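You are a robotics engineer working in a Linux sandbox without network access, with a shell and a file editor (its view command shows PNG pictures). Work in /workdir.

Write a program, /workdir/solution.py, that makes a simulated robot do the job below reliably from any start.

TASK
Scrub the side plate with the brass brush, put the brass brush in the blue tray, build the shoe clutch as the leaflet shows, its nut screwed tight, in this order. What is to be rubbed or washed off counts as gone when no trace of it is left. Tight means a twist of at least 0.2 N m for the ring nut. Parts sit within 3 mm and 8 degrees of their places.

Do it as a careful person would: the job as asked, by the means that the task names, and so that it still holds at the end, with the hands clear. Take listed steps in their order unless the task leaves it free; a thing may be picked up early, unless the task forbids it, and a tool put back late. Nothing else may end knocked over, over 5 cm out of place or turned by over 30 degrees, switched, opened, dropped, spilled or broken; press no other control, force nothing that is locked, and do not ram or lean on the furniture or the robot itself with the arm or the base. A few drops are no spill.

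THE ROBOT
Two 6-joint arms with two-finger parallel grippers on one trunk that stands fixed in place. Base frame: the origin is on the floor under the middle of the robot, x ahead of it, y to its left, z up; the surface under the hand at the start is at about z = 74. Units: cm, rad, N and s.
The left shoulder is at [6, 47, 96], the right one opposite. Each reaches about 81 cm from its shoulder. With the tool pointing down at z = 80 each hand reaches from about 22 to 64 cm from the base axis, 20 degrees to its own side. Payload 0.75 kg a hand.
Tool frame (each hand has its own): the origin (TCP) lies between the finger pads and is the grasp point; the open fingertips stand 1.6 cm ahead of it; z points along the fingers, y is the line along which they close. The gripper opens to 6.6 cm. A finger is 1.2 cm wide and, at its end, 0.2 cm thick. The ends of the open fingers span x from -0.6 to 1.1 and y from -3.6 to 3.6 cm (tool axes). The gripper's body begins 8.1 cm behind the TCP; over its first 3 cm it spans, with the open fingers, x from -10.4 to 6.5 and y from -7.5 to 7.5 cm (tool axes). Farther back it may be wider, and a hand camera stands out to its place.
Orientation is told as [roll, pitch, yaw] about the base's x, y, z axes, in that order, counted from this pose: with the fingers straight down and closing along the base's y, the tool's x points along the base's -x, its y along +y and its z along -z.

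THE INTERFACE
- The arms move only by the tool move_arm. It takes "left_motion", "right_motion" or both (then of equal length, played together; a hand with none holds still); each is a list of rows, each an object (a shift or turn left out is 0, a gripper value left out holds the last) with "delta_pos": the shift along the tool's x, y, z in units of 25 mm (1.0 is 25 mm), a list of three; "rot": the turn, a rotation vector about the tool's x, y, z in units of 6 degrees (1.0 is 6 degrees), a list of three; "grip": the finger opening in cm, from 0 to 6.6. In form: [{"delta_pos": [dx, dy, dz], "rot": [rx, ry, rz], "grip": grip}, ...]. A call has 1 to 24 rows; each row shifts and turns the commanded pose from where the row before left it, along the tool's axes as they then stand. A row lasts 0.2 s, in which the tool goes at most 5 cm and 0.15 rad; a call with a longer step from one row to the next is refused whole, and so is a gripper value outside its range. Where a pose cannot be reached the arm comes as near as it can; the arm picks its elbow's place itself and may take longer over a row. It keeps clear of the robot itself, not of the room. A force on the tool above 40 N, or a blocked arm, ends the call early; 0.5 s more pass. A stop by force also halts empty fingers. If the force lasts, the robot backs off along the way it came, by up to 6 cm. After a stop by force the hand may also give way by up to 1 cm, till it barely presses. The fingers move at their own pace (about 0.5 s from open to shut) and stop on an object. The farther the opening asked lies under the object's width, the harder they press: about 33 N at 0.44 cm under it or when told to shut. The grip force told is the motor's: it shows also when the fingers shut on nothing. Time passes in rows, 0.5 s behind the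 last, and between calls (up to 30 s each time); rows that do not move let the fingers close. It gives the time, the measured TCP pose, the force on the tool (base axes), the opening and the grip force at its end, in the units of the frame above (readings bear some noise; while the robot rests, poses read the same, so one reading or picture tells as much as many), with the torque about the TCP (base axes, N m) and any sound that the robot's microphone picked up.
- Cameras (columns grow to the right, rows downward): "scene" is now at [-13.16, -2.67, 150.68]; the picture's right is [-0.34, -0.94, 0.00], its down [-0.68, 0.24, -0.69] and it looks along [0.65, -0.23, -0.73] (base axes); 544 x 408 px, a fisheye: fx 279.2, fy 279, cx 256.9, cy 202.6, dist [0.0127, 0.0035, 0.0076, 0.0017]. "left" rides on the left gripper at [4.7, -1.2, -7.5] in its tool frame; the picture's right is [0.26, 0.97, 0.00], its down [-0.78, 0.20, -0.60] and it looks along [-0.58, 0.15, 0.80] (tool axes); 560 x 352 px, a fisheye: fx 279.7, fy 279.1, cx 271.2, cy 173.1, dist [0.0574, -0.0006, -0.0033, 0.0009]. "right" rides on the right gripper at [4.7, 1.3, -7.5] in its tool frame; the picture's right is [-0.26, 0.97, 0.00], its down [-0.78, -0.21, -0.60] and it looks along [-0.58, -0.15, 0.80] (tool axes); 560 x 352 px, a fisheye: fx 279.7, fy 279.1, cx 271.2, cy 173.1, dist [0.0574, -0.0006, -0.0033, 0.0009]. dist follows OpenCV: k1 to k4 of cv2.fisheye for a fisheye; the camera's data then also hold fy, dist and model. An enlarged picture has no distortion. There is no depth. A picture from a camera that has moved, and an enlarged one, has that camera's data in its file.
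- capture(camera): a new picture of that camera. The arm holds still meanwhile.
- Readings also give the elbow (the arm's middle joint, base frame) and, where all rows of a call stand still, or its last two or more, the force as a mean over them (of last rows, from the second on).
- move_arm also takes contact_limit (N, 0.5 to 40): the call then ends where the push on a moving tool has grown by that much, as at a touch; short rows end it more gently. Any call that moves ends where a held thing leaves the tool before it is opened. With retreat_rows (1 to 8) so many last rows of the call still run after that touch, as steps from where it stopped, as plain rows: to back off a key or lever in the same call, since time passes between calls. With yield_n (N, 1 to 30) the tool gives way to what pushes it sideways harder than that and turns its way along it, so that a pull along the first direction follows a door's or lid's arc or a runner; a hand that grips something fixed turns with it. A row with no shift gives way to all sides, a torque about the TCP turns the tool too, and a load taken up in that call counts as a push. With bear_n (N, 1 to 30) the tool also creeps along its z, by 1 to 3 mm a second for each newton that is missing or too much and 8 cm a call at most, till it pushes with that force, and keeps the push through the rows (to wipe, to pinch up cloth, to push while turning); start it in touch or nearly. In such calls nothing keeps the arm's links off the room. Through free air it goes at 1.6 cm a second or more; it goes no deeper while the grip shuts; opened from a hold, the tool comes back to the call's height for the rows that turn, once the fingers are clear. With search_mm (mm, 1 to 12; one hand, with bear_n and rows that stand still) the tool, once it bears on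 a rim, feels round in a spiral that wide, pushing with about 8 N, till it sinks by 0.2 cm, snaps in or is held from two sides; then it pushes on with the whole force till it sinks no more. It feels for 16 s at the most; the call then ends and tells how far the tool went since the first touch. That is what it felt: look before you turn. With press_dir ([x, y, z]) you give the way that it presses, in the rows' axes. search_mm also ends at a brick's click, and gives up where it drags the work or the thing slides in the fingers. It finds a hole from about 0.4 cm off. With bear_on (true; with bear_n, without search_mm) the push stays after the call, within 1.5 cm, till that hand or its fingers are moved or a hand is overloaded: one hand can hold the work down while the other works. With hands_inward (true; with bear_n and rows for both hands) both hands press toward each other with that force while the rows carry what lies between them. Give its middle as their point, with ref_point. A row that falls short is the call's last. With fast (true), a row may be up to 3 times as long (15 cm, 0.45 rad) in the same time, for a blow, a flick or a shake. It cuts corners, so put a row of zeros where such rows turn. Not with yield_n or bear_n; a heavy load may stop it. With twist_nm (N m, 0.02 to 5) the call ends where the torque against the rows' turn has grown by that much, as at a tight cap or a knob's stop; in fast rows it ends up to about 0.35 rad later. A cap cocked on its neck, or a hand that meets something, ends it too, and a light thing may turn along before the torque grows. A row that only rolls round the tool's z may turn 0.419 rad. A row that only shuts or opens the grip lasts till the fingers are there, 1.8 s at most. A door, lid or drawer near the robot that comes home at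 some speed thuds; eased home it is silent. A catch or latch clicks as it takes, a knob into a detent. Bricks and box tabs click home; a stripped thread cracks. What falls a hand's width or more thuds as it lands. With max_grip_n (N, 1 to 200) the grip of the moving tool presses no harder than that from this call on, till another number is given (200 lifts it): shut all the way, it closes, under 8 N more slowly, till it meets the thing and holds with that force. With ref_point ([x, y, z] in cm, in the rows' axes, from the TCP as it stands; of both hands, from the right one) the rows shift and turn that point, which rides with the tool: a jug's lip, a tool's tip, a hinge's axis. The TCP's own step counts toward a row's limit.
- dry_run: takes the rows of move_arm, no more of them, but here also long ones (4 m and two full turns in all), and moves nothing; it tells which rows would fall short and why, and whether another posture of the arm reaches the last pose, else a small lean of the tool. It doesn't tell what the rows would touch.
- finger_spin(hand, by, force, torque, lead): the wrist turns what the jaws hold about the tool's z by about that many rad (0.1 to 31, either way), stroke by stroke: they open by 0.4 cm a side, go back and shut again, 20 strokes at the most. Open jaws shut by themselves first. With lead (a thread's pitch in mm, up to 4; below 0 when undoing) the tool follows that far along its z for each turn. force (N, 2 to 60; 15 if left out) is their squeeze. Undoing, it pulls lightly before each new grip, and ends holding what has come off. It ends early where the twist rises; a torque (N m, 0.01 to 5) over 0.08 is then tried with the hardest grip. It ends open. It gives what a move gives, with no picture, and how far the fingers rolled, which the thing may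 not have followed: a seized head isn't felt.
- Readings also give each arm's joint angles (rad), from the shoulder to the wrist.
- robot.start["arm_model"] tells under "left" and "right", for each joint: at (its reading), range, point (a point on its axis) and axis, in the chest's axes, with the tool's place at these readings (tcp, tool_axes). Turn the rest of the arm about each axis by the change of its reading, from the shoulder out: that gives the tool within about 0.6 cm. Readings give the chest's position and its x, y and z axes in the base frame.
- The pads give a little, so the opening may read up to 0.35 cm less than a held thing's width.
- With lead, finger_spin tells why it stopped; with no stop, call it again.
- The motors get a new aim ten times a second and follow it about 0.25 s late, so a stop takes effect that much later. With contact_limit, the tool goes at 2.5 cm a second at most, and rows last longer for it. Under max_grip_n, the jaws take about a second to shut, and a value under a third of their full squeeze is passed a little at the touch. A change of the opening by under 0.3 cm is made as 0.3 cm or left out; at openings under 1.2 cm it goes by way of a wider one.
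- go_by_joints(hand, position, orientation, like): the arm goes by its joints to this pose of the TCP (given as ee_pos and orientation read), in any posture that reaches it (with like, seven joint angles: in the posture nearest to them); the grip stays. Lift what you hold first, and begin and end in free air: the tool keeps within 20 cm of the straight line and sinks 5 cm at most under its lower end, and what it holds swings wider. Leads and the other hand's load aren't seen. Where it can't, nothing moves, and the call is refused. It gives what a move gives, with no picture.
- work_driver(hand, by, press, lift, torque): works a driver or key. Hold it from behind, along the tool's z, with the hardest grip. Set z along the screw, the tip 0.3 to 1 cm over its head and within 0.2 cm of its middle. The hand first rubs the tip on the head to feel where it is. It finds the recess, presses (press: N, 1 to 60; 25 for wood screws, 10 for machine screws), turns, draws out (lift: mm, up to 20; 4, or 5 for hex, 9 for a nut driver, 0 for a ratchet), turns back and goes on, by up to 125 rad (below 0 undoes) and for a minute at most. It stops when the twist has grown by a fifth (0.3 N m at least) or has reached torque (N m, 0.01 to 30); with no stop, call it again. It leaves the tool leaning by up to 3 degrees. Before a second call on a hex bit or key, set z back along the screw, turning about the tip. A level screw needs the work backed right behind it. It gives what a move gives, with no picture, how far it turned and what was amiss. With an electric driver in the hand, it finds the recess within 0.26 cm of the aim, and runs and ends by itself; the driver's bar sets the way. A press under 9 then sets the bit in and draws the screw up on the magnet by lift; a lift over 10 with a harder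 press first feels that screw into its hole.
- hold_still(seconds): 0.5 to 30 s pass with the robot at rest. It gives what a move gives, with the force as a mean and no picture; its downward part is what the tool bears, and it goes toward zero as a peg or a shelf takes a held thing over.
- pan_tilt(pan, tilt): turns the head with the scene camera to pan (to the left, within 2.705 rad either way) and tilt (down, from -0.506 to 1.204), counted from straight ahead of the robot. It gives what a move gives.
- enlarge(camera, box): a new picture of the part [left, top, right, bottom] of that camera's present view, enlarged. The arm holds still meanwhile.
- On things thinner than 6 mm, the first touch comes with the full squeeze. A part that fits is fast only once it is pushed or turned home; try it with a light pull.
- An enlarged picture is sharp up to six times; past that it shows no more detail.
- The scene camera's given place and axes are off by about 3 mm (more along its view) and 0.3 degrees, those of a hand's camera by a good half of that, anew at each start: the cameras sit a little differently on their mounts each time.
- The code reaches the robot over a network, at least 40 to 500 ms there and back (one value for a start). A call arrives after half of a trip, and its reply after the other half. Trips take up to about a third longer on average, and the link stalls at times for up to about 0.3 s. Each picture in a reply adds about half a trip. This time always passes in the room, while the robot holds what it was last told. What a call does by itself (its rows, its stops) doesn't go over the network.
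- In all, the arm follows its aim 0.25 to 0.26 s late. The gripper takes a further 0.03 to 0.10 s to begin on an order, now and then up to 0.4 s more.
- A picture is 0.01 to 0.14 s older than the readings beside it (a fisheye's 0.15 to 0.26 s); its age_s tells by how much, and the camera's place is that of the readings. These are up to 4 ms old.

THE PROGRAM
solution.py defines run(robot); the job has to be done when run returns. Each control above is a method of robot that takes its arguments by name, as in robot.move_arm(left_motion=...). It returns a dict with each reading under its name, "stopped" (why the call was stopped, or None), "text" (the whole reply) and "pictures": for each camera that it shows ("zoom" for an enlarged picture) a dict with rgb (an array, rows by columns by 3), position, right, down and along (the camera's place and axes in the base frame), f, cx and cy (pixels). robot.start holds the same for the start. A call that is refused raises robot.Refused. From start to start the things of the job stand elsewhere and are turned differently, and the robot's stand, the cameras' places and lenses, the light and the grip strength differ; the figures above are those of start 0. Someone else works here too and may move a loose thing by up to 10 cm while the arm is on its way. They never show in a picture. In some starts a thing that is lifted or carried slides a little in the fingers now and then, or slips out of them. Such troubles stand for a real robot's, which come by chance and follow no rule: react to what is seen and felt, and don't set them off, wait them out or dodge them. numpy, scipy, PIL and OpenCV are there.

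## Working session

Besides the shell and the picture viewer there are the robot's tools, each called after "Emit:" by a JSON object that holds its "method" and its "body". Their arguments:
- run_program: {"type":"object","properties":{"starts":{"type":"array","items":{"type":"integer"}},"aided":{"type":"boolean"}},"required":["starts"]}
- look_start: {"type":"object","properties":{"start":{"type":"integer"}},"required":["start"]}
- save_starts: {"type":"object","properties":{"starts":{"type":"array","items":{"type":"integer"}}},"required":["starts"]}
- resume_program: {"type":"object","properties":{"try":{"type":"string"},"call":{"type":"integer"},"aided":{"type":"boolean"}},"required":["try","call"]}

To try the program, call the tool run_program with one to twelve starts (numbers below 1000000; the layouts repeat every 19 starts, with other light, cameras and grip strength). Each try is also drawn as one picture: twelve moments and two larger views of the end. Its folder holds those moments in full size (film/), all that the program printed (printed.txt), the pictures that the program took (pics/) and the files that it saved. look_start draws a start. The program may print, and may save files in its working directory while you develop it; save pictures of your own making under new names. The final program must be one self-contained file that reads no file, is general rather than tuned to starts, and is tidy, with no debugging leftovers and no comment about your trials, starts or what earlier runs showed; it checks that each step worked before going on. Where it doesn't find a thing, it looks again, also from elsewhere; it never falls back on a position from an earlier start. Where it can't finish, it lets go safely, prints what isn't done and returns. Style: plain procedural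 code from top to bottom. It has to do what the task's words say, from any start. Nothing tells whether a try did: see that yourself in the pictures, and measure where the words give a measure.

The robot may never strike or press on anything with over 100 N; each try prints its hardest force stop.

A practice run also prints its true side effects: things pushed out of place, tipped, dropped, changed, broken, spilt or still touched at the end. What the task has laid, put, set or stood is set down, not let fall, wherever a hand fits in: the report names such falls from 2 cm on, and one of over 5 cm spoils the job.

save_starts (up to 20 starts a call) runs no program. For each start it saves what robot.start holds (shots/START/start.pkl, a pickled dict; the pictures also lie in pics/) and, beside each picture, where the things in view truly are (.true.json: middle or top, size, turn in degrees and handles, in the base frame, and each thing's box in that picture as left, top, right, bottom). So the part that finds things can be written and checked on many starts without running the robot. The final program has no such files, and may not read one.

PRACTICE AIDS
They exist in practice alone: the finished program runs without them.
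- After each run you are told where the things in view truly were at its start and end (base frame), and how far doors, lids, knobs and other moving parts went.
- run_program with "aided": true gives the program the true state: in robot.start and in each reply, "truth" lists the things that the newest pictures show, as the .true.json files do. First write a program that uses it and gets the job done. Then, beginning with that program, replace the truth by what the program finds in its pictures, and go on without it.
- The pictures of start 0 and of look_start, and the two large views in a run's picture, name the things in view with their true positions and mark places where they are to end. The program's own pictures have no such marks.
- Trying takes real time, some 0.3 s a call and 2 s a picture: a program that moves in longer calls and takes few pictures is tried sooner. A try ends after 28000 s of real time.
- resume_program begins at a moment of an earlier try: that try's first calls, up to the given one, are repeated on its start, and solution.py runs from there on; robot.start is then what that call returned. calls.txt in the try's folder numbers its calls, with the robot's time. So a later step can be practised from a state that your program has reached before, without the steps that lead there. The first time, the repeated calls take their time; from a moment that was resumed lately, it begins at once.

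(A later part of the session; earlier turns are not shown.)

```bash
cd /workdir && sed -n '/===== screw_nut/,$p' runs/020_start134/log.txt | grep -a "move r\|hand r" | sed -e 's/dq [-0-9* ]*F/F/' -e 's/band.*//' | cut -c1-190 | head -150
```

```text
[536 838]   move r 13 to [52.9  -5.12 89.03] by [24.98 38.93 -9.72] err [-0.8   0.22 -1.68] F [-15. -10.   3.] w4.59 e0.77 s6 tz0.21 g0.1 
[537 838]     hand r off [-0.66 -1.19  1.02] twist [ 2.1  3.1 -1.9] 
[538 841]   move r 3 to [52.96 -2.87 87.25] by [ 1.23  2.65 -1.04] err [ 0.13 -0.03 -0.03] F [-14. -10.   1.] w4.59 e0.63 s8 tz0.12 g0.1 
[539 842]   move r 1 to [52.96 -2.87 87.25] by [-0.13  0.03  0.03] err [-0.   -0.02  0.13] F [ 1.  2. -8.] w4.59 e0.62 s8 tz-0.20 g0.1 
[540 842]     hand r off [-0.64 -1.3   0.92] twist [ 2.   3.1 -1.6] 
[541 845]   move r 5 to [52.71 -2.79 87.25] by [-0.26  0.2  -0.04] err [-0.05  0.34  0.23] F [14. 13. -5.] w4.59 e0.98 s6 tz0.00 g0.1 
[542 845]     hand r off [-0.72 -1.3   0.38] twist [ 1.4  3.5 -1.1] 
[543 848]   move r 5 to [52.54 -2.6  87.25] by [-0.04 -0.14  0.31] err [ 0.08 -0.1  -0.1 ] F [-10. -13.   1.] w4.59 e0.97 s6 tz0.13 g0.0 
[544 848]     hand r off [-0.77 -1.41  0.09] twist [1.  2.3 0.2] 
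[545 851]   move r 5 to [52.5  -2.34 87.25] by [-0.06  0.46  0.39] err [-0.07 -0.01 -0.15] F [-12. -20.  -0.] w4.59 e0.44 s9 tz0.18 g0.2 
[546 851]     hand r off [-0.92 -0.88 -0.03] twist [ 1.4  3.5 -2.5] 
[547 856]   move r 15 to [52.96 -2.87 86.4 ] by [ 0.39 -0.62 -1.53] err [ 0.01 -0.18 -0.01] F [-16. -11.   1.] w4.59 e0.65 s8 tz-0.13 g0.1 
[548 856]     hand r off [-0.66 -1.23  0.95] twist [ 2.   3.2 -1. ] 
[550 862]   move r 14 to [52.5  -2.34 86.3 ] by [0.09 0.03 0.83] err [0.   0.41 0.11] F [ -7. -15.  -1.] w2.67 e0.57 s9 tz0.17 g25.5 
[552 867]   move r 14 to [52.96 -2.87 86.35] by [ 0.19 -0.49 -1.  ] err [-0.02  0.14  0.05] F [-18. -12.   2.] w4.56 e0.64 s8 tz-0.15 g0.0 
[553 867]     hand r off [-0.62 -1.26  0.89] twist [ 1.9  3.2 -0.6] 
[555 873]   move r 14 to [52.5  -2.34 86.26] by [ 0.03 -0.25  0.88] err [0.28 0.29 0.08] F [ -4. -11.  -2.] w2.58 e0.59 s9 tz0.13 g26.0 
[557 878]   move r 14 to [52.96 -2.87 86.31] by [ 0.01 -0.13 -0.95] err [ 0.06 -0.02 -0.03] F [-16. -10.   2.] w4.59 e0.66 s8 tz-0.09 g0.1 
[558 878]     hand r off [-0.63 -1.21  0.92] twist [ 1.8  3.3 -0.5] 
[560 884]   move r 14 to [52.5  -2.34 86.21] by [ 0.07 -0.13  0.86] err [0.1  0.38 0.09] F [ -6. -11.  -2.] w2.64 e0.60 s9 tz0.15 g26.4 
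[562 889]   move r 14 to [52.96 -2.87 86.26] by [ 0.15 -0.27 -1.11] err [-0.08 -0.03  0.11] F [-18. -11.   2.] w4.62 e0.69 s8 tz-0.17 g0.0 
[563 889]     hand r off [-0.61 -1.21  0.86] twist [ 1.9  3.2 -0.2] 
[565 894]   move r 14 to [52.5  -2.34 86.16] by [0.09 0.   0.89] err [0.06 0.4  0.03] F [ -9. -13.  -2.] w2.67 e0.58 s9 tz0.15 g26.5 
[567 900]   move r 14 to [52.96 -2.87 86.21] by [ 0.11 -0.36 -1.13] err [ 0.11 -0.03 -0.06] F [-16. -11.   2.] w4.56 e0.66 s8 tz-0.09 g0.1 
[568 900]     hand r off [-0.63 -1.2   0.93] twist [1.9 3.3 1.1] 
[570 905]   move r 14 to [52.5  -2.34 86.12] by [ 0.09 -0.17  0.83] err [0.14 0.4  0.11] F [ -5. -12.  -3.] w2.64 e0.59 s9 tz0.13 g26.2 
[572 910]   move r 13 to [52.96 -2.87 86.17] by [ 0.13 -0.23 -1.06] err [-0.03  0.01  0.08] F [-16. -11.   2.] w4.62 e0.71 s8 tz-0.13 g0.0 
[573 910]     hand r off [-0.61 -1.19  0.87] twist [1.9 3.2 1.7] 
[575 916]   move r 13 to [52.5  -2.34 86.06] by [ 0.08 -0.1   0.85] err [0.09 0.42 0.09] F [ -5. -11.  -2.] w2.67 e0.59 s9 tz0.14 g26.2 
[577 921]   move r 13 to [52.96 -2.87 86.11] by [ 0.12 -0.22 -1.06] err [ 0.02 -0.02 -0.04] F [-16. -12.   2.] w4.56 e0.70 s8 tz-0.08 g0.0 
[578 921]     hand r off [-0.59 -1.17  0.93] twist [1.9 3.2 1.4] 
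[580 927]   move r 13 to [52.5  -2.34 86.01] by [ 0.08 -0.21  0.81] err [0.16 0.43 0.14] F [ -6. -13.  -3.] w2.64 e0.60 s9 tz0.26 g25.9 
[582 932]   move r 13 to [52.96 -2.87 86.06] by [ 0.1  -0.3  -0.97] err [-0.14  0.    0.02] F [-17. -12.   2.] w4.62 e0.73 s8 tz-0.12 g0.0 
[583 932]     hand r off [-0.61 -1.17  0.89] twist [1.9 3.3 1.5] 
[585 938]   move r 13 to [52.5  -2.34 85.97] by [ 0.11 -0.02  0.87] err [0.02 0.44 0.07] F [ -9. -15.  -2.] w2.67 e0.58 s9 tz0.16 g26.0 
[587 942]   move r 13 to [52.96 -2.87 86.02] by [ 0.18 -0.39 -0.95] err [0.19 0.02 0.01] F [-16. -11.   2.] w4.56 e0.69 s8 tz-0.10 g0.1 
[588 942]     hand r off [-0.59 -1.16  0.9 ] twist [1.8 3.3 1.8] 
[589 944]   move r 1 to [52.96 -2.87 86.02] by [-0.2  -0.02 -0.02] err [0.05 0.06 0.2 ] F [21. 16. -5.] w4.56 e0.71 s8 tz0.24 g0.0 
[590 944]     hand r off [-0.59 -1.19  0.87] twist [1.8 3.3 1.6] 
[592 950]   move r 13 to [52.5  -2.34 85.92] by [ 0.15 -0.18  0.67] err [0.12 0.4  0.26] F [ -4. -11.  -0.] w2.61 e0.60 s9 tz0.12 g26.1 
[594 956]   move r 13 to [52.96 -2.87 85.97] by [ 0.11 -0.29 -1.14] err [-0.13 -0.05  0.08] F [-16. -11.   1.] w4.62 e0.73 s8 tz-0.13 g0.0 
[595 956]     hand r off [-0.61 -1.25  0.86] twist [2.4 2.9 1.3] 
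[596 958]   move r 1 to [52.96 -2.87 85.94] by [ 0.15  0.11 -0.1 ] err [-0.01 -0.04 -0.09] F [-18. -11.   2.] w4.62 e0.68 s8 tz-0.17 g0.0 
[597 958]     hand r off [-0.64 -1.31  0.84] twist [2.4 2.8 1.1] 
[599 963]   move r 13 to [52.5  -2.34 85.85] by [0.14 0.02 1.03] err [ 0.03  0.28 -0.09] F [-10. -16.  -0.] w2.67 e0.58 s9 tz0.22 g26.2 
[601 968]   move r 13 to [52.96 -2.87 85.9 ] by [ 0.11 -0.28 -0.96] err [ 0.08  0.04 -0.16] F [-17. -11.   2.] w4.56 e0.67 s8 tz-0.10 g0.1 
[602 968]     hand r off [-0.7  -1.26  0.95] twist [2.2 2.7 0.9] 
[604 974]   move r 13 to [52.5  -2.34 85.79] by [ 0.21 -0.38  0.85] err [0.24 0.26 0.11] F [ -4. -12.  -3.] w2.52 e0.58 s9 tz0.26 g25.6 
[606 979]   move r 13 to [52.96 -2.87 85.84] by [-0.04 -0.17 -1.  ] err [-0.01 -0.01  0.07] F [-17. -12.   2.] w4.62 e0.67 s8 tz-0.11 g0.1 
[607 979]     hand r off [-0.57 -1.22  0.91] twist [2.5 2.9 0.2] 
[609 985]   move r 14 to [52.5  -2.34 85.73] by [ 0.15 -0.37  0.77] err [0.32 0.07 0.2 ] F [ -6. -13.  -0.] w2.43 e0.62 s9 tz0.12 g26.2 
[611 990]   move r 13 to [52.96 -2.87 85.78] by [ 0.11 -0.18 -1.07] err [-0.1  -0.05  0.01] F [-15. -12.   1.] w4.62 e0.69 s8 tz-0.05 g0.0 
[612 990]     hand r off [-0.32 -0.94  0.87] twist [2.  3.3 1.5] 
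[613 992]   move r 1 to [52.96 -2.87 85.79] by [-0.14 -0.23  0.04] err [0.1  0.3  0.19] F [21. 15. -6.] w4.62 e0.72 s8 tz0.23 g0.0 
[614 992]     hand r off [-0.28 -0.99  0.86] twist [1.9 3.3 1.9] 
[615 993]   move r 1 to [52.96 -2.87 85.79] by [-0.14 -0.25 -0.18] err [0.22 0.21 0.23] F [21. 14. -5.] w4.62 e0.73 s8 tz0.21 g0.0 
[616 993]     hand r off [-0.27 -0.99  0.85] twist [1.8 3.3 1.9] 
[617 995]   move r 1 to [52.96 -2.87 85.79] by [-0.24 -0.21 -0.22] err [0.17 0.13 0.13] F [20. 14. -5.] w4.62 e0.74 s8 tz0.21 g0.1 
[618 995]     hand r off [-0.26 -0.98  0.86] twist [1.9 3.3 2. ] 
[620 1001]   move r 13 to [52.5  -2.34 85.69] by [ 0.07 -0.31  0.79] err [0.3  0.29 0.15] F [ -4. -10.   0.] w2.58 e0.63 s9 tz0.16 g25.9 
[622 1006]   move r 13 to [52.96 -2.87 85.74] by [-0.05 -0.15 -1.  ] err [ 0.07 -0.06 -0.01] F [-15. -11.   3.] w4.56 e0.76 s8 tz-0.08 g0.1 
[623 1006]     hand r off [-0.2  -0.87  0.89] twist [2.  3.4 1.7] 
[625 1012]   move r 13 to [52.5  -2.34 85.66] by [ 0.03 -0.24  0.87] err [0.31 0.41 0.09] F [ -3. -10.  -4.] w2.58 e0.64 s9 tz0.15 g26.0 
[627 1017]   move r 13 to [52.96 -2.87 85.71] by [-0.1  -0.38 -0.98] err [-0.08  0.07 -0.02] F [-16. -11.   2.] w4.56 e0.76 s8 tz-0.15 g0.0 
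[628 1017]     hand r off [-0.26 -0.88  0.82] twist [2.  3.3 1.7] 
[630 1022]   move r 13 to [52.5  -2.34 85.61] by [ 0.14 -0.07  1.  ] err [ 0.    0.44 -0.08] F [ -5. -13.  -4.] w2.64 e0.65 s9 tz0.14 g26.2 
[632 1027]   move r 13 to [52.96 -2.87 85.66] by [ 0.15 -0.33 -1.01] err [ 0.01 -0.12 -0.01] F [-16. -10.   3.] w4.62 e0.77 s8 tz-0.09 g0.0 
[633 1027]     hand r off [-0.18 -0.83  0.9 ] twist [1.8 3.4 1.6] 
[635 1033]   move r 13 to [52.5  -2.34 85.58] by [ 0.07 -0.14  0.8 ] err [0.09 0.49 0.09] F [ -6. -12.  -1.] w2.67 e0.64 s9 tz0.16 g25.8 
[637 1038]   move r 13 to [52.96 -2.87 85.63] by [ 0.12 -0.42 -0.99] err [0.05 0.1  0.01] F [-16. -10.   2.] w4.56 e0.75 s8 tz-0.11 g0.0 
[638 1038]     hand r off [-0.17 -0.88  0.88] twist [1.9 3.3 1.6] 
[640 1044]   move r 13 to [52.5  -2.34 85.53] by [ 0.06 -0.19  0.87] err [0.11 0.44 0.09] F [ -4. -10.  -3.] w2.67 e0.66 s9 tz0.15 g25.9 
[642 1048]   move r 13 to [52.96 -2.87 85.58] by [ 0.12 -0.18 -0.99] err [-0.01  0.    0.09] F [-15. -11.   2.] w4.56 e0.77 s8 tz-0.09 g0.0 
[643 1048]     hand r off [-0.17 -0.88  0.9 ] twist [1.8 3.4 1.7] 
[645 1054]   move r 13 to [52.5  -2.34 85.49] by [ 0.07 -0.08  0.74] err [0.08 0.47 0.15] F [ -5. -11.  -1.] w2.67 e0.66 s9 tz0.15 g26.1 
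[647 1059]   move r 13 to [52.96 -2.87 85.54] by [ 0.12 -0.28 -1.1 ] err [-0.05  0.01 -0.05] F [-16. -10.   2.] w4.56 e0.78 s8 tz-0.08 g0.1 
[648 1059]     hand r off [-0.14 -0.91  0.84] twist [1.9 3.4 1.7] 
[650 1064]   move r 13 to [52.5  -2.34 85.44] by [ 0.05 -0.17  0.85] err [0.26 0.38 0.08] F [-2. -8. -4.] w2.61 e0.65 s9 tz0.18 g25.7 
[652 1069]   move r 13 to [52.96 -2.87 85.49] by [-0.04 -0.17 -1.01] err [ 0.01 -0.01 -0.09] F [-15. -10.   2.] w4.59 e0.76 s8 tz-0.08 g0.1 
[653 1069]     hand r off [-0.14 -0.87  0.87] twist [2.1 3.2 1. ] 
[655 1075]   move r 13 to [52.5  -2.34 85.39] by [ 0.03 -0.24  0.79] err [0.24 0.41 0.14] F [ -3. -10.  -3.] w2.61 e0.66 s9 tz0.15 g25.6 
[657 1080]   move r 13 to [52.96 -2.87 85.44] by [ 0.   -0.31 -1.02] err [0.1  0.03 0.02] F [-16. -10.   2.] w4.59 e0.75 s8 tz-0.11 g0.1 
[658 1080]     hand r off [-0.17 -0.86  0.87] twist [ 2.2  3.2 -0.3] 
[660 1086]   move r 13 to [52.5  -2.34 85.35] by [ 0.07 -0.37  0.73] err [0.33 0.32 0.22] F [-1. -8. -2.] w2.52 e0.67 s9 tz0.12 g25.9 
[662 1091]   move r 14 to [52.96 -2.87 85.4 ] by [ 0.08 -0.11 -1.11] err [-0.17 -0.   -0.02] F [-16. -11.   2.] w4.62 e0.74 s8 tz-0.11 g0.1 
[663 1091]     hand r off [-0.05 -0.79  0.86] twist [2.1 3.1 0.7] 
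[665 1096]   move r 14 to [52.5  -2.34 85.29] by [ 0.07 -0.37  0.73] err [0.52 0.23 0.26] F [-1. -8. -3.] w2.40 e0.67 s9 tz0.23 g26.5 
[667 1101]   move r 13 to [52.96 -2.87 85.35] by [-0.17 -0.14 -1.1 ] err [ 0.04 -0.03  0.01] F [-15. -10.   2.] w4.62 e0.76 s8 tz-0.07 g0.0 
[668 1101]     hand r off [ 0.08 -0.6   0.88] twist [2.2 3.2 0.5] 
[669 1103]   move r 1 to [52.96 -2.87 85.35] by [-0.16 -0.15 -0.02] err [0.16 0.19 0.27] F [21. 14. -6.] w4.62 e0.76 s8 tz0.13 g0.1 
[670 1103]     hand r off [ 0.12 -0.63  0.88] twist [2.1 3.3 0.5] 
[671 1105]   move r 1 to [52.96 -2.87 85.35] by [-0.21 -0.16 -0.28] err [0.19 0.18 0.2 ] F [20. 15. -5.] w4.62 e0.77 s8 tz0.25 g0.0 
[672 1105]     hand r off [ 0.06 -0.68  0.85] twist [2.1 3.2 0.5] 
[673 1107]   move r 1 to [52.96 -2.87 85.35] by [-0.13 -0.13 -0.17] err [ 0.07 -0.07  0.3 ] F [ 0.  1. -6.] w4.62 e0.76 s8 tz-0.21 g0.1 
[674 1107]     hand r off [ 0.08 -0.65  0.86] twist [2.1 3.2 0.4] 
[676 1112]   move r 13 to [52.5  -2.34 85.25] by [0.07 0.02 0.57] err [0.69 0.31 1.08] F [-4. -6. -2.] w0.00 e0.98 s7 tz0.20 g17.7 STOP
[678 1115]   move r 1 to [52.54 -2.6  85.35] by [-0.87 -0.03 -1.1 ] err [0.46 0.39 0.66] F [12. 16. -6.] w4.59 e0.99 s7 tz-0.13 g0.1 
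[679 1115]     hand r off [ 0.13 -0.67  0.05] twist [1.2 3.  0.5] 
[680 1117]   move r 1 to [52.54 -2.6  85.35] by [-0.64 -0.48 -0.68] err [ 0.07 -0.05 -0.01] F [12. 16. -6.] w4.62 e1.04 s6 tz-0.20 g0.2 
[681 1117]     hand r off [ 0.14 -0.69  0.07] twist [ 1.1  2.8 -1.5] 
[684 1122]   move r 1 to [52.54 -2.6  85.35] by [ 0.21 -0.04  0.08] err [-0.1  -0.11 -0.17] F [ 7. 10. -6.] w4.65 e1.05 s6 tz-0.12 g0.1 
[685 1122]     hand r off [ 0.15 -0.67  0.08] twist [ 1.1  2.8 -2.4] 
[686 1124]   move r 1 to [52.54 -2.6  85.35] by [0.09 0.09 0.16] err [0.1  0.04 0.07] F [11. 15. -7.] w4.65 e1.05 s6 tz-0.12 g0.0 
[687 1124]     hand r off [ 0.16 -0.68  0.15] twist [ 1.1  2.9 -2.3] 
[689 1128]   move r 5 to [52.5  -2.34 85.29] by [ 0.22 -0.54 -0.21] err [0.69 0.31 0.38] F [ 1. -7. -0.] w2.43 e0.70 s9 tz0.25 g26.3 
[691 1133]   move r 13 to [52.96 -2.87 85.35] by [-0.07 -0.39 -1.17] err [-0.    0.07 -0.09] F [-14. -10.   2.] w4.62 e0.80 s8 tz-0.04 g0.1 
[692 1133]     hand r off [ 0.21 -0.49  0.88] twist [2.1 3.1 0.7] 
[693 1135]   move r 1 to [52.96 -2.87 85.35] by [ 0.08 -0.15  0.19] err [0.1  0.09 0.22] F [ 0.  1. -7.] w4.62 e0.78 s8 tz-0.23 g0.0 
[694 1135]     hand r off [ 0.28 -0.53  0.88] twist [2.1 3.3 0.7] 
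[695 1136]   move r 1 to [52.96 -2.87 85.35] by [-0.16 -0.05 -0.22] err [ 0.07 -0.02  0.11] F [21. 14. -5.] w4.62 e0.79 s8 tz0.23 g0.0 
[696 1136]     hand r off [ 0.24 -0.53  0.86] twist [2.2 3.1 0.5] 
[698 1142]   move r 13 to [52.5  -2.34 85.25] by [ 0.07 -0.11  0.61] err [0.42 0.72 0.99] F [-4. -4. -0.] w0.00 e1.00 s7 tz0.06 g20.4 STOP
[700 1145]   move r 1 to [52.54 -2.6  85.35] by [-0.54 -0.55 -1.12] err [ 0.33 -0.1   0.43] F [12. 15. -6.] w4.59 e1.04 s6 tz-0.15 g0.1 
[701 1145]     hand r off [ 0.44 -0.36  0.06] twist [ 1.2  3.  -1. ] 
[702 1147]   move r 1 to [52.54 -2.6  85.35] by [-0.66 -0.18 -0.47] err [-0.03  0.07  0.05] F [12. 14. -6.] w4.59 e1.08 s6 tz-0.15 g0.1 
[703 1147]     hand r off [ 0.5  -0.39  0.09] twist [ 1.   2.7 -1.8] 
[705 1150]   move r 4 to [52.5  -2.34 85.29] by [ 0.26 -0.51 -0.17] err [0.69 0.33 0.32] F [ 3. -5.  1.] w2.43 e0.74 s9 tz0.27 g25.9 
[707 1156]   move r 14 to [52.96 -2.87 85.35] by [ 0.1  -0.45 -1.03] err [-0.13 -0.08 -0.45] F [-13.  -9.   2.] w4.62 e0.83 s8 tz-0.07 g0.1 
[708 1156]     hand r off [ 0.52 -0.17  0.89] twist [2.1 3.2 0.9] 
[709 1158]   move r 1 to [52.96 -2.87 85.35] by [ 0.23 -0.03  0.49] err [-0.19  0.09 -0.16] F [10.  7. -6.] w4.62 e0.83 s8 tz0.09 g0.0 
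[710 1158]     hand r off [ 0.54 -0.19  0.95] twist [2.3 3.1 0.9] 
[711 1159]   move r 1 to [52.96 -2.87 85.35] by [ 0.17 -0.08  0.1 ] err [-0.02  0.1   0.12] F [16. 12. -5.] w4.62 e0.83 s8 tz0.15 g0.1 
[712 1159]     hand r off [ 0.55 -0.21  0.88] twist [2.2 3.1 1.1] 
[714 1165]   move r 14 to [52.5  -2.34 85.25] by [ 0.08 -0.2   0.64] err [0.33 0.86 1.21] F [4. 4. 0.] w0.00 e1.04 s7 tz-0.16 g18.6 STOP
[716 1168]   move r 1 to [52.54 -2.6  85.35] by [-0.4  -0.65 -1.2 ] err [ 0.14 -0.03  0.35] F [12. 16. -7.] w4.62 e1.08 s6 tz-0.12 g0.0 
[717 1168]     hand r off [ 0.63 -0.21  0.09] twist [ 1.1  3.  -1.8] 
[718 1169]   move r 1 to [52.54 -2.6  85.35] by [-0.35 -0.08 -0.4 ] err [ 0.12 -0.    0.12] F [12. 14. -5.] w4.62 e1.09 s6 tz-0.21 g0.0 
[719 1169]     hand r off [ 0.66 -0.24  0.07] twist [ 1.   2.8 -1.6] 
[721 1173]   move r 5 to [52.5  -2.34 85.29] by [ 0.25 -0.5  -0.1 ] err [0.67 0.32 0.28] F [ 2. -6. -0.] w2.43 e0.75 s9 tz0.21 g25.8 
[723 1178]   move r 14 to [52.96 -2.87 85.35] by [ 0.13 -0.3  -0.92] err [-0.08  0.05 -0.2 ] F [-15. -10.   2.] w4.65 e0.85 s8 tz-0.06 g0.1 
[724 1178]     hand r off [0.72 0.   0.92] twist [2.2 3.1 1.3] 
[725 1180]   move r 1 to [52.96 -2.87 85.35] by [ 0.15 -0.18  0.18] err [ 0.    0.03 -0.04] F [18. 12. -6.] w4.65 e0.84 s8 tz0.15 g0.0 
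[726 1180]     hand r off [ 0.72 -0.05  0.87] twist [2.  3.1 1.3] 
[728 1186]   move r 14 to [52.5  -2.34 85.25] by [ 0.07 -0.23  0.62] err [0.32 0.76 1.07] F [ 3.  4. -1.] w0.00 e1.07 s7 tz-0.14 g19.9 STOP
[730 1188]   move r 1 to [52.54 -2.6  85.35] by [-0.43 -0.5  -1.1 ] err [0.02 0.29 0.44] F [12. 15. -7.] w4.56 e1.08 s6 tz-0.13 g0.1 
[731 1188]     hand r off [ 0.97 -0.03  0.02] twist [ 1.3  2.9 -1.7] 
[732 1190]   move r 1 to [52.54 -2.6  85.35] by [-0.4  -0.42 -0.42] err [-0.    0.08 -0.01] F [12. 14. -6.] w4.56 e1.11 s6 tz0.08 g0.1 
[733 1190]     hand r off [0.95 0.02 0.11] twist [ 1.   2.8 -1.3] 
[735 1194]   move r 5 to [52.5  -2.34 85.29] by [ 0.26 -0.52 -0.22] err [0.62 0.35 0.41] F [ 3. -5. -0.] w2.46 e0.79 s9 tz0.21 g25.6 
[737 1199]   move r 14 to [52.96 -2.87 85.35] by [ 0.08 -0.37 -0.9 ] err [-0.   -0.14 -0.27] F [-14.  -8.   2.] w4.65 e0.89 s8 tz-0.09 g0.1 
[738 1199]     hand r off [1.   0.27 0.91] twist [2.2 3.2 1.5] 
[739 1201]   move r 1 to [52.96 -2.87 85.35] by [ 0.08 -0.01  0.3 ] err [-0.09  0.12 -0.  ] F [ 1.  1. -7.] w4.65 e0.88 s8 tz-0.21 g0.0 
[740 1201]     hand r off [1.02 0.25 0.91] twist [2.2 3.1 1.7] 
[742 1207]   move r 13 to [52.5  -2.34 85.25] by [-0.   -0.11  0.65] err [0.68 0.15 1.  ] F [1. 3. 0.] w0.00 e1.04 s7 tz-0.15 g20.8 STOP
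[745 1211]   move r 3 to [51.02 -2.83 89.39] by [-2.23 -0.55  3.14] err [-0.15  0.15  0.16] F [11. 14. -6.] w4.95 e1.13 s5 tz0.28 g0.1 
[746 1215]   move r 14 to [ 28. -44.  98.] by [-22.88 -41.33   8.44] err [-0.11 -0.33  0.29] F [8. 1. 0.] w4.95 e2.12 s-30 tz0.01 g0.1 
```

```bash
cd /workdir && cat t_tw.py; ls -la t_tw.py t_n*.py; ls runs | head -60 | tr '\n' ' '; ls *.md *.txt 2>/dev/null
```

```text
import re,glob,numpy as np,sys
np.set_printoptions(precision=1,suppress=True,linewidth=200)
out={}
for f in sorted(glob.glob('runs/01[4-9]_*/log.txt')):
    cur=None;kind=None
    for l in open(f):
        m=re.search(r"\] (fit_shoe|fit_plate|fit_nut|fit_drum)( shoe \d)?$",l.strip())
        if m: kind=m[1]
        if re.search(r"\] approach_holder \w+$",l.strip()): cur=[]; out.setdefault(kind,[]).append((f[5:-8],l.split()[0],cur))
        if 'let_go' in l or 'FAILED' in l: cur=None
        m=re.search(r"hand \w off \[(.*?)\] twist \[(.*?)\]",l)
        if m and cur is not None: cur.append([float(x) for x in (m[1]+' '+m[2]).split()])
for kind,v in out.items():
    a=[np.array(c) for _,_,c in v if len(c)>3]
    print(kind,len(a),'view->next',np.sqrt(np.mean([(c[1]-c[0])**2 for c in a],0)).round(2).tolist(),'view->later',np.sqrt(np.mean(np.vstack([(c[2:]-c[0])**2 for c in a]),0)).round(2).tolist(),'step',np.sqrt(np.mean(np.vstack([np.diff(c[2:],axis=0)**2 for c in a]),0)).round(2).tolist())
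for r,n,c in out['fit_plate']:
    c=np.array(c)
    if len(c)>3: print(r,n,'z',c[:,5],'| x',c[-3:,3],'y',c[-3:,4])
-rw-r--r-- 1 agent agent 1452 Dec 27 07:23 t_n1.py
-rw-r--r-- 1 agent agent 1160 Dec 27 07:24 t_n2.py
-rw-r--r-- 1 agent agent  895 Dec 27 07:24 t_n3.py
-rw-r--r-- 1 agent agent  864 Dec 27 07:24 t_n4.py
-rw-r--r-- 1 agent agent  925 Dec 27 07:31 t_n5.py
-rw-r--r-- 1 agent agent  315 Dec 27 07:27 t_n6.py
-rw-r--r-- 1 agent agent 1677 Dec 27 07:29 t_n7.py
-rw-r--r-- 1 agent agent 1892 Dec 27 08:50 t_n8.py
-rw-r--r-- 1 agent agent 1065 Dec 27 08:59 t_nut.py
-rw-r--r-- 1 agent agent 1054 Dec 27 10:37 t_nut2.py
-rw-r--r-- 1 agent agent 1120 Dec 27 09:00 t_tw.py
002_start15 003_start15 004_start3 005_start2 005_start7 006_start0 006_start1 006_start10 006_start11 006_start2 006_start3 006_start4 006_start5 006_start6 006_start7 006_start8 006_start9 007_start12 007_start14 007_start15 007_start18 008_start0 008_start3 008_start5 008_start7 009_start0 009_start10 009_start18 009_start3 009_start5 009_start6 009_start7 009_start8 010_start1 010_start11 010_start13 010_start14 010_start16 010_start17 010_start2 010_start3 010_start4 010_start6 010_start7 010_start8 011_start19 011_start20 011_start22 011_start23 011_start24 011_start25 011_start26 011_start30 011_start33 011_start34 011_start36 011_start37 012_start30 013_start34 014_start38 
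```

```bash
cd /workdir && cat mkstate.py; head -c 600 state.py; echo; cat build.py; cat exp6.py; tail -30 runs/020_start144/calls.txt | cut -c1-160; grep -a -l "twist_nm" *.py src*/*.py runs/*/solution.py | head
```

```text
import sys,pickle,base64,zlib
from dev import *
run,n=sys.argv[1],int(sys.argv[2])
st=looks(run)[n]['state']
def plain(x):
    if isinstance(x,np.ndarray): return ('A',x.tolist())
    if isinstance(x,dict): return {k:plain(v) for k,v in x.items()}
    if isinstance(x,(list,tuple)): return [plain(v) for v in x]
    if isinstance(x,np.generic): return x.item()
    return x
open('state.py','w').write('_STATE = '+repr(plain(st))+'''
def _unplain(x):
    if isinstance(x, tuple): return np.array(x[1])
    if isinstance(x, dict): return {k: _unplain(v) for k, v in x.items()}
    if isinstance(x, list): return [_unplain(v) for v in x]
    return x
def restore(robot):
    st = _unplain(_STATE); sh = dict(holder=HOLDER, shoe=SHOE, plate=PLATE, drum=DRUM, nut=NUT, brush=BRUSH, tray=TRAY, board=BOARD, surroundings=SURROUNDINGS)
    for n, (t, p) in st["world"].items(): world[n] = (sh[t], p)
    for n, (t, p) in st["built"].items(): built[n] = (sh[t], p)
    world["holder"] = (assembly_shape(), pose_of("holder"))
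    for h, a in st["arms"].items(): arms[h] = dict(a, lens=robot.capture(camera=h)["pictures"][h])
    head["lens"] = robot.capture(camera="scene")["pictures"]["scene"]
''')
_STATE = {'arms': {'left': {'twist': ('A', [[1.0, 0.0, 0.0], [0.0, 1.0, 0.0], [0.0, 0.0, 1.0]]), 'offset': ('A', [0.0, 0.0, -0.2269157988212953]), 'holds': None, 'tried': [('A', [[-0.6012822079738266, -0.5965359783638122, 0.53160561781423, 40.15905815653789], [-0.5293728834301681, 0.7957503546241319, 0.2941865452470552, 29.567019308162653], [-0.5985182174862763, -0.10452846326765346, -0.7942605011606414, 77.77888749794978], [0.0, 0.0, 0.0, 1.0]]), ('A', [[0.7456670586242738, 0.5939844401419104, -0.301932314520862, 40.77623525839835], [0.4773322943741302, -0.7923467251389763, -0.379921765511095
import glob,sys
src=''.join(open(f).read() for f in sorted(glob.glob('/workdir/src/[a-y]_*.py')))
for f in sys.argv[1:]: src+='\n'+open(f).read()
open('/workdir/solution.py','w').write(src.rstrip()+'\n')
print(len(src.split('\n')),'lines')
def run(robot):
    robot = Spy(robot); restore(robot)
    hand = "right"; arm = arms[hand]
    def note(tag):
        r = robot.last; F, M = np.array(r[hand + "_contact_force"]), np.array(r[hand + "_torque"])
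        q = joints_for(hand, arm["read"]); lag = 1000 * (q - joints_for(hand, arm["sent"]))
        say("REC", tag, "F", F, f"|{norm(F):.0f}| M", M, "lag", lag.round(), "q", q, "p", arm["read"][:3, 3], "w", arm["width"], arm["stop"][:40])
    set_grip(robot, hand, 0); note("shut"); home = arm["sent"].copy(); low = arm["read"].copy()
    def back():
        send(robot, hand, [(between(arm["sent"], home, s), None) for s in np.linspace(0.1, 1, 10)]); note("back")
    for k in range(16):
        if not send(robot, hand, [(raised_by(arm["sent"], 0.4), None)]): note("step stop"); break
        note(f"step{k}")
    robot.hold_still(seconds=3); note("held")
    back()
    for pace in (0.12, 0.25, 0.5):
        for part in range(int(np.ceil(6 / pace / 24))):
            s = arm["sent"]; ok = send(robot, hand, [(raised_by(s, pace * k), None) for k in range(1, 1 + min(24, int(6 / pace)))]); note(f"pace{pace}")
            if not ok: break
        back()
    for name, dq in (("both up", [0, -4, -2, 0, 0, 0]), ("both up fast", [0, -8, -4, 0, 0, 0]), ("shoulder only", [0, -4, 0, 0, 0, 0]), ("elbow only", [0, 0, -6, 0, 0, 0])):
        q = joints_for(hand, arm["sent"]); n = 12 if "fast" in name else 24; R = arm["sent"][:3, :3]; ways = []
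        for k in range(1, n + 1):
            P = pose_for(hand, q + k * np.array(dq) / 1000); w = backed_off(P, 20)[:3, 3]; ways.append((frame(w + 20 * R[:, 2], R), None))
        send(robot, hand, ways); note(name); back()
    for k in range(14):
        if not send(robot, hand, [(raised_by(arm["sent"], 0.4), None)]): break
    note("up again"); inward = -polar(1, np.degrees(bearing(hand, arm["read"][:3, 3])))
    for pace, n in ((0.1, 24), (0.2, 15), (0.4, 10), (0.8, 6)):
        s = arm["sent"]; send(robot, hand, [(shifted(s, pace * k * inward), None) for k in range(1, n + 1)]); note(f"inward {pace}")
    for pace, n in ((0.5, 8), (1.0, 4), (2, 3)):
        s = arm["sent"]; send(robot, hand, [(raised_by(s, pace * k), None) for k in range(1, n + 1)]); note(f"near up {pace}")
    say("END")
537 907.6 s enlarge
538 909.7 s move_arm
539 913.5 s move_arm
540 914.7 s move_arm
541 918.4 s move_arm
542 918.7 s enlarge
543 920.3 s move_arm
544 924.1 s move_arm
545 925.4 s move_arm
546 929.1 s move_arm
547 929.4 s enlarge
548 931.0 s move_arm
549 934.7 s move_arm
550 935.9 s move_arm
551 939.8 s move_arm
552 940.0 s enlarge
553 941.6 s move_arm
554 945.4 s move_arm
555 946.6 s move_arm
556 950.4 s move_arm
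557 950.8 s enlarge
558 952.4 s move_arm
559 956.2 s move_arm
560 957.4 s move_arm
561 958.4 s move_arm
562 960.0 s move_arm
563 964.0 s move_arm
564 964.2 s enlarge
565 964.7 s enlarge
566 965.4 s enlarge
src_bak4/i_build.py
src_bak5/i_build.py
src_bak6/i_build.py
runs/009_start0/solution.py
runs/009_start10/solution.py
runs/009_start18/solution.py
runs/009_start3/solution.py
runs/009_start5/solution.py
runs/009_start6/solution.py
runs/009_start7/solution.py
```

```bash
cd /workdir && sed -n '/===== screw_nut/,$p' runs/020_start144/log.txt | grep -a "move r\|best_stroke\|NUT" | sed -e 's/dq [-0-9* ]*F/F/' -e 's/band.*//' | cut -c1-190 | (head -8; echo ...; tail -62)
```

```text
[372 579] best_stroke
[372 579]    -> best_stroke right p40 [  1.5 -30.5 -62.5 -94.5] cpu1.7
[373 587]   move r 14 to [53.97 -5.12 89.03] by [26.39 38.91 -9.65] err [-0.66  0.4  -1.7 ] F [-15. -10.   2.] w4.61 e0.71 s8 tz0.15 g0.2 
[374 587]     NUT z9.20 []
[375 588]   move r 2 to [53.91 -2.87 87.25] by [ 0.29  2.36 -0.43] err [-0.09  0.1   0.07] F [-16. -11.   2.] w4.61 e0.62 s9 tz0.16 g0.1 
[376 590]   move r 1 to [53.91 -2.87 87.25] by [ 0.09 -0.1  -0.07] err [ 0.29 -0.1   0.16] F [22. 14. -4.] w4.61 e0.62 s9 tz0.12 g0.0 
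[377 590]     NUT z9.20 []
[378 592]   move r 5 to [53.66 -2.81 87.25] by [-0.54  0.2  -0.11] err [-0.21  0.07  0.2 ] F [17. 13. -4.] w4.61 e1.01 s7 tz0.04 g0.1 
...
.36 -0.01  0.22] F [12. 15. -6.] w4.61 e1.00 s7 tz-0.04 g0.0 
[499 849]     NUT z8.20 []
[500 851]   move r 1 to [53.48 -2.62 85.35] by [-0.29  0.01 -0.19] err [-0.06  0.16 -0.07] F [13. 16. -6.] w4.61 e1.01 s7 tz-0.05 g0.0 
[501 851]     NUT z8.20 []
[503 855]   move r 5 to [53.43 -2.37 85.29] by [0.09 0.33 0.05] err [ 0.1  -0.08 -0.07] F [ -9. -15.   3.] w2.70 e0.61 s9 tz0.26 g21.5 
[505 860]   move r 15 to [53.91 -2.87 85.35] by [ 0.77 -1.18 -0.38] err [-0.02 -0.07 -0.28] F [-17. -11.   2.] w4.61 e0.64 s9 tz-0.08 g0.2 
[506 860]     NUT z8.20 []
[507 862]   move r 1 to [53.91 -2.87 85.35] by [-0.03  0.08  0.27] err [-0.15  0.09  0.01] F [23. 16. -5.] w4.61 e0.64 s9 tz0.13 g0.1 
[508 862]     NUT z8.20 []
[509 864]   move r 1 to [53.91 -2.87 85.35] by [ 0.16 -0.12 -0.02] err [ 0.03  0.16 -0.08] F [ 0. -0.  3.] w4.61 e0.62 s9 tz0.17 g0.1 
[510 864]     NUT z8.20 []
[513 872]   move r 19 to [53.91 -2.87 85.35] by [-0.03 -0.1   0.19] err [ 0.01  0.01 -0.03] F [-17. -10.   3.] w4.61 e0.65 s9 tz-0.05 g0.1 
[514 872]     NUT z8.20 []
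[516 878]   move r 15 to [53.43 -2.37 85.25] by [-0.69  1.    0.5 ] err [ 0.28 -0.08  0.1 ] F [-11. -17.   2.] w2.70 e0.60 s9 tz0.28 g22.0 
[518 881]   move r 5 to [53.48 -2.62 85.35] by [-0.15 -0.4  -0.03] err [0.29 0.02 0.28] F [13. 15. -5.] w4.61 e1.00 s7 tz-0.04 g0.0 
[519 881]     NUT z8.20 []
[520 883]   move r 1 to [53.48 -2.62 85.36] by [-0.24 -0.02 -0.25] err [-0.04 -0.05  0.02] F [14. 15. -6.] w4.61 e1.02 s7 tz-0.06 g0.2 
[521 883]     NUT z8.20 []
[523 887]   move r 5 to [53.43 -2.37 85.3 ] by [ 0.16  0.34 -0.04] err [-0.03 -0.04  0.  ] F [-10. -15.   2.] w2.70 e0.62 s9 tz0.22 g22.0 
[525 892]   move r 14 to [53.91 -2.87 85.35] by [ 0.85 -1.09 -0.32] err [-0.1  -0.06 -0.26] F [-16. -10.   2.] w4.61 e0.65 s9 tz-0.06 g0.1 
[526 892]     NUT z8.20 []
[527 893]   move r 1 to [53.91 -2.87 85.35] by [0.02 0.06 0.23] err [0.11 0.22 0.6 ] F [-1. -0. -5.] w4.61 e0.62 s9 tz-0.17 g0.0 
[528 893]     NUT z8.20 []
[529 895]   move r 1 to [53.91 -2.87 85.35] by [-0.11 -0.2  -0.58] err [0.23 0.25 0.79] F [18. 12. -2.] w4.61 e0.61 s9 tz0.17 g0.1 
[530 895]     NUT z8.20 []
[531 897]   move r 1 to [53.91 -2.87 85.35] by [-0.23 -0.23 -0.79] err [0.11 0.15 0.02] F [2. 3. 3.] w4.61 e0.61 s9 tz0.17 g0.1 
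[532 897]     NUT z8.20 []
[534 902]   move r 14 to [53.43 -2.37 85.25] by [-0.65  0.82  0.51] err [ 0.24 -0.06  0.12] F [ -9. -15.   2.] w2.70 e0.62 s9 tz0.17 g22.3 
[536 907]   move r 14 to [53.91 -2.87 85.35] by [ 0.63 -1.21 -0.58] err [0.1  0.   0.05] F [-16. -11.   2.] w4.61 e0.62 s9 tz-0.06 g0.1 
[537 907]     NUT z8.20 []
[539 914]   move r 14 to [53.43 -2.37 85.25] by [-0.67  1.01  0.49] err [ 0.07 -0.06  0.06] F [-10. -16.   2.] w2.70 e0.61 s9 tz0.25 g21.9 
[541 918]   move r 14 to [53.91 -2.87 85.35] by [ 0.59 -1.   -0.53] err [-0.01  0.06 -0.03] F [-16. -11.   1.] w4.61 e0.63 s9 tz-0.07 g0.1 
[542 918]     NUT z8.20 []
[544 924]   move r 14 to [53.43 -2.37 85.25] by [-0.66  0.9   0.44] err [ 0.04 -0.05  0.09] F [-12. -17.   3.] w2.70 e0.62 s9 tz0.21 g21.8 
[546 929]   move r 14 to [53.91 -2.87 85.35] by [ 0.72 -1.07 -0.51] err [-0.07 -0.05  0.02] F [-16.  -9.   1.] w4.61 e0.66 s9 tz-0.07 g0.0 
[547 929]     NUT z8.20 []
[549 935]   move r 14 to [53.43 -2.37 85.25] by [-0.68  1.02  0.37] err [ 0.16 -0.05  0.18] F [-10. -16.   3.] w2.70 e0.61 s9 tz0.21 g22.1 
[551 940]   move r 14 to [53.91 -2.87 85.35] by [ 0.61 -0.99 -0.51] err [0.03 0.04 0.04] F [-18. -11.   1.] w4.61 e0.62 s9 tz-0.13 g0.0 
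[552 940]     NUT z8.20 []
[554 945]   move r 14 to [53.43 -2.37 85.25] by [-0.66  0.99  0.49] err [ 0.06 -0.08  0.03] F [-10. -16.   3.] w2.70 e0.62 s9 tz0.17 g21.6 
[556 950]   move r 14 to [53.91 -2.87 85.35] by [ 0.75 -1.06 -0.37] err [-0.07 -0.16 -0.06] F [-15. -10.   2.] w4.61 e0.65 s9 tz-0.03 g0.1 
[557 950]     NUT z8.20 []
[559 956]   move r 14 to [53.43 -2.37 85.25] by [-0.62  1.11  0.53] err [ 0.25 -0.08  0.12] F [-10. -17.   1.] w2.70 e0.62 s9 tz0.23 g22.1 
[562 960]   move r 3 to [51.04 -1.86 88.51] by [-2.26  0.17  3.17] err [-0.05  0.36  0.16] F [14. 20. -4.] w4.99 e0.66 s8 tz0.18 g0.1 
[563 964]   move r 15 to [ 28. -44.  98.] by [-22.98 -42.49   9.33] err [0.11 0.32 0.72] F [8. 2. 2.] w4.99 e2.07 s-30 tz-0.04 g0.0 
```

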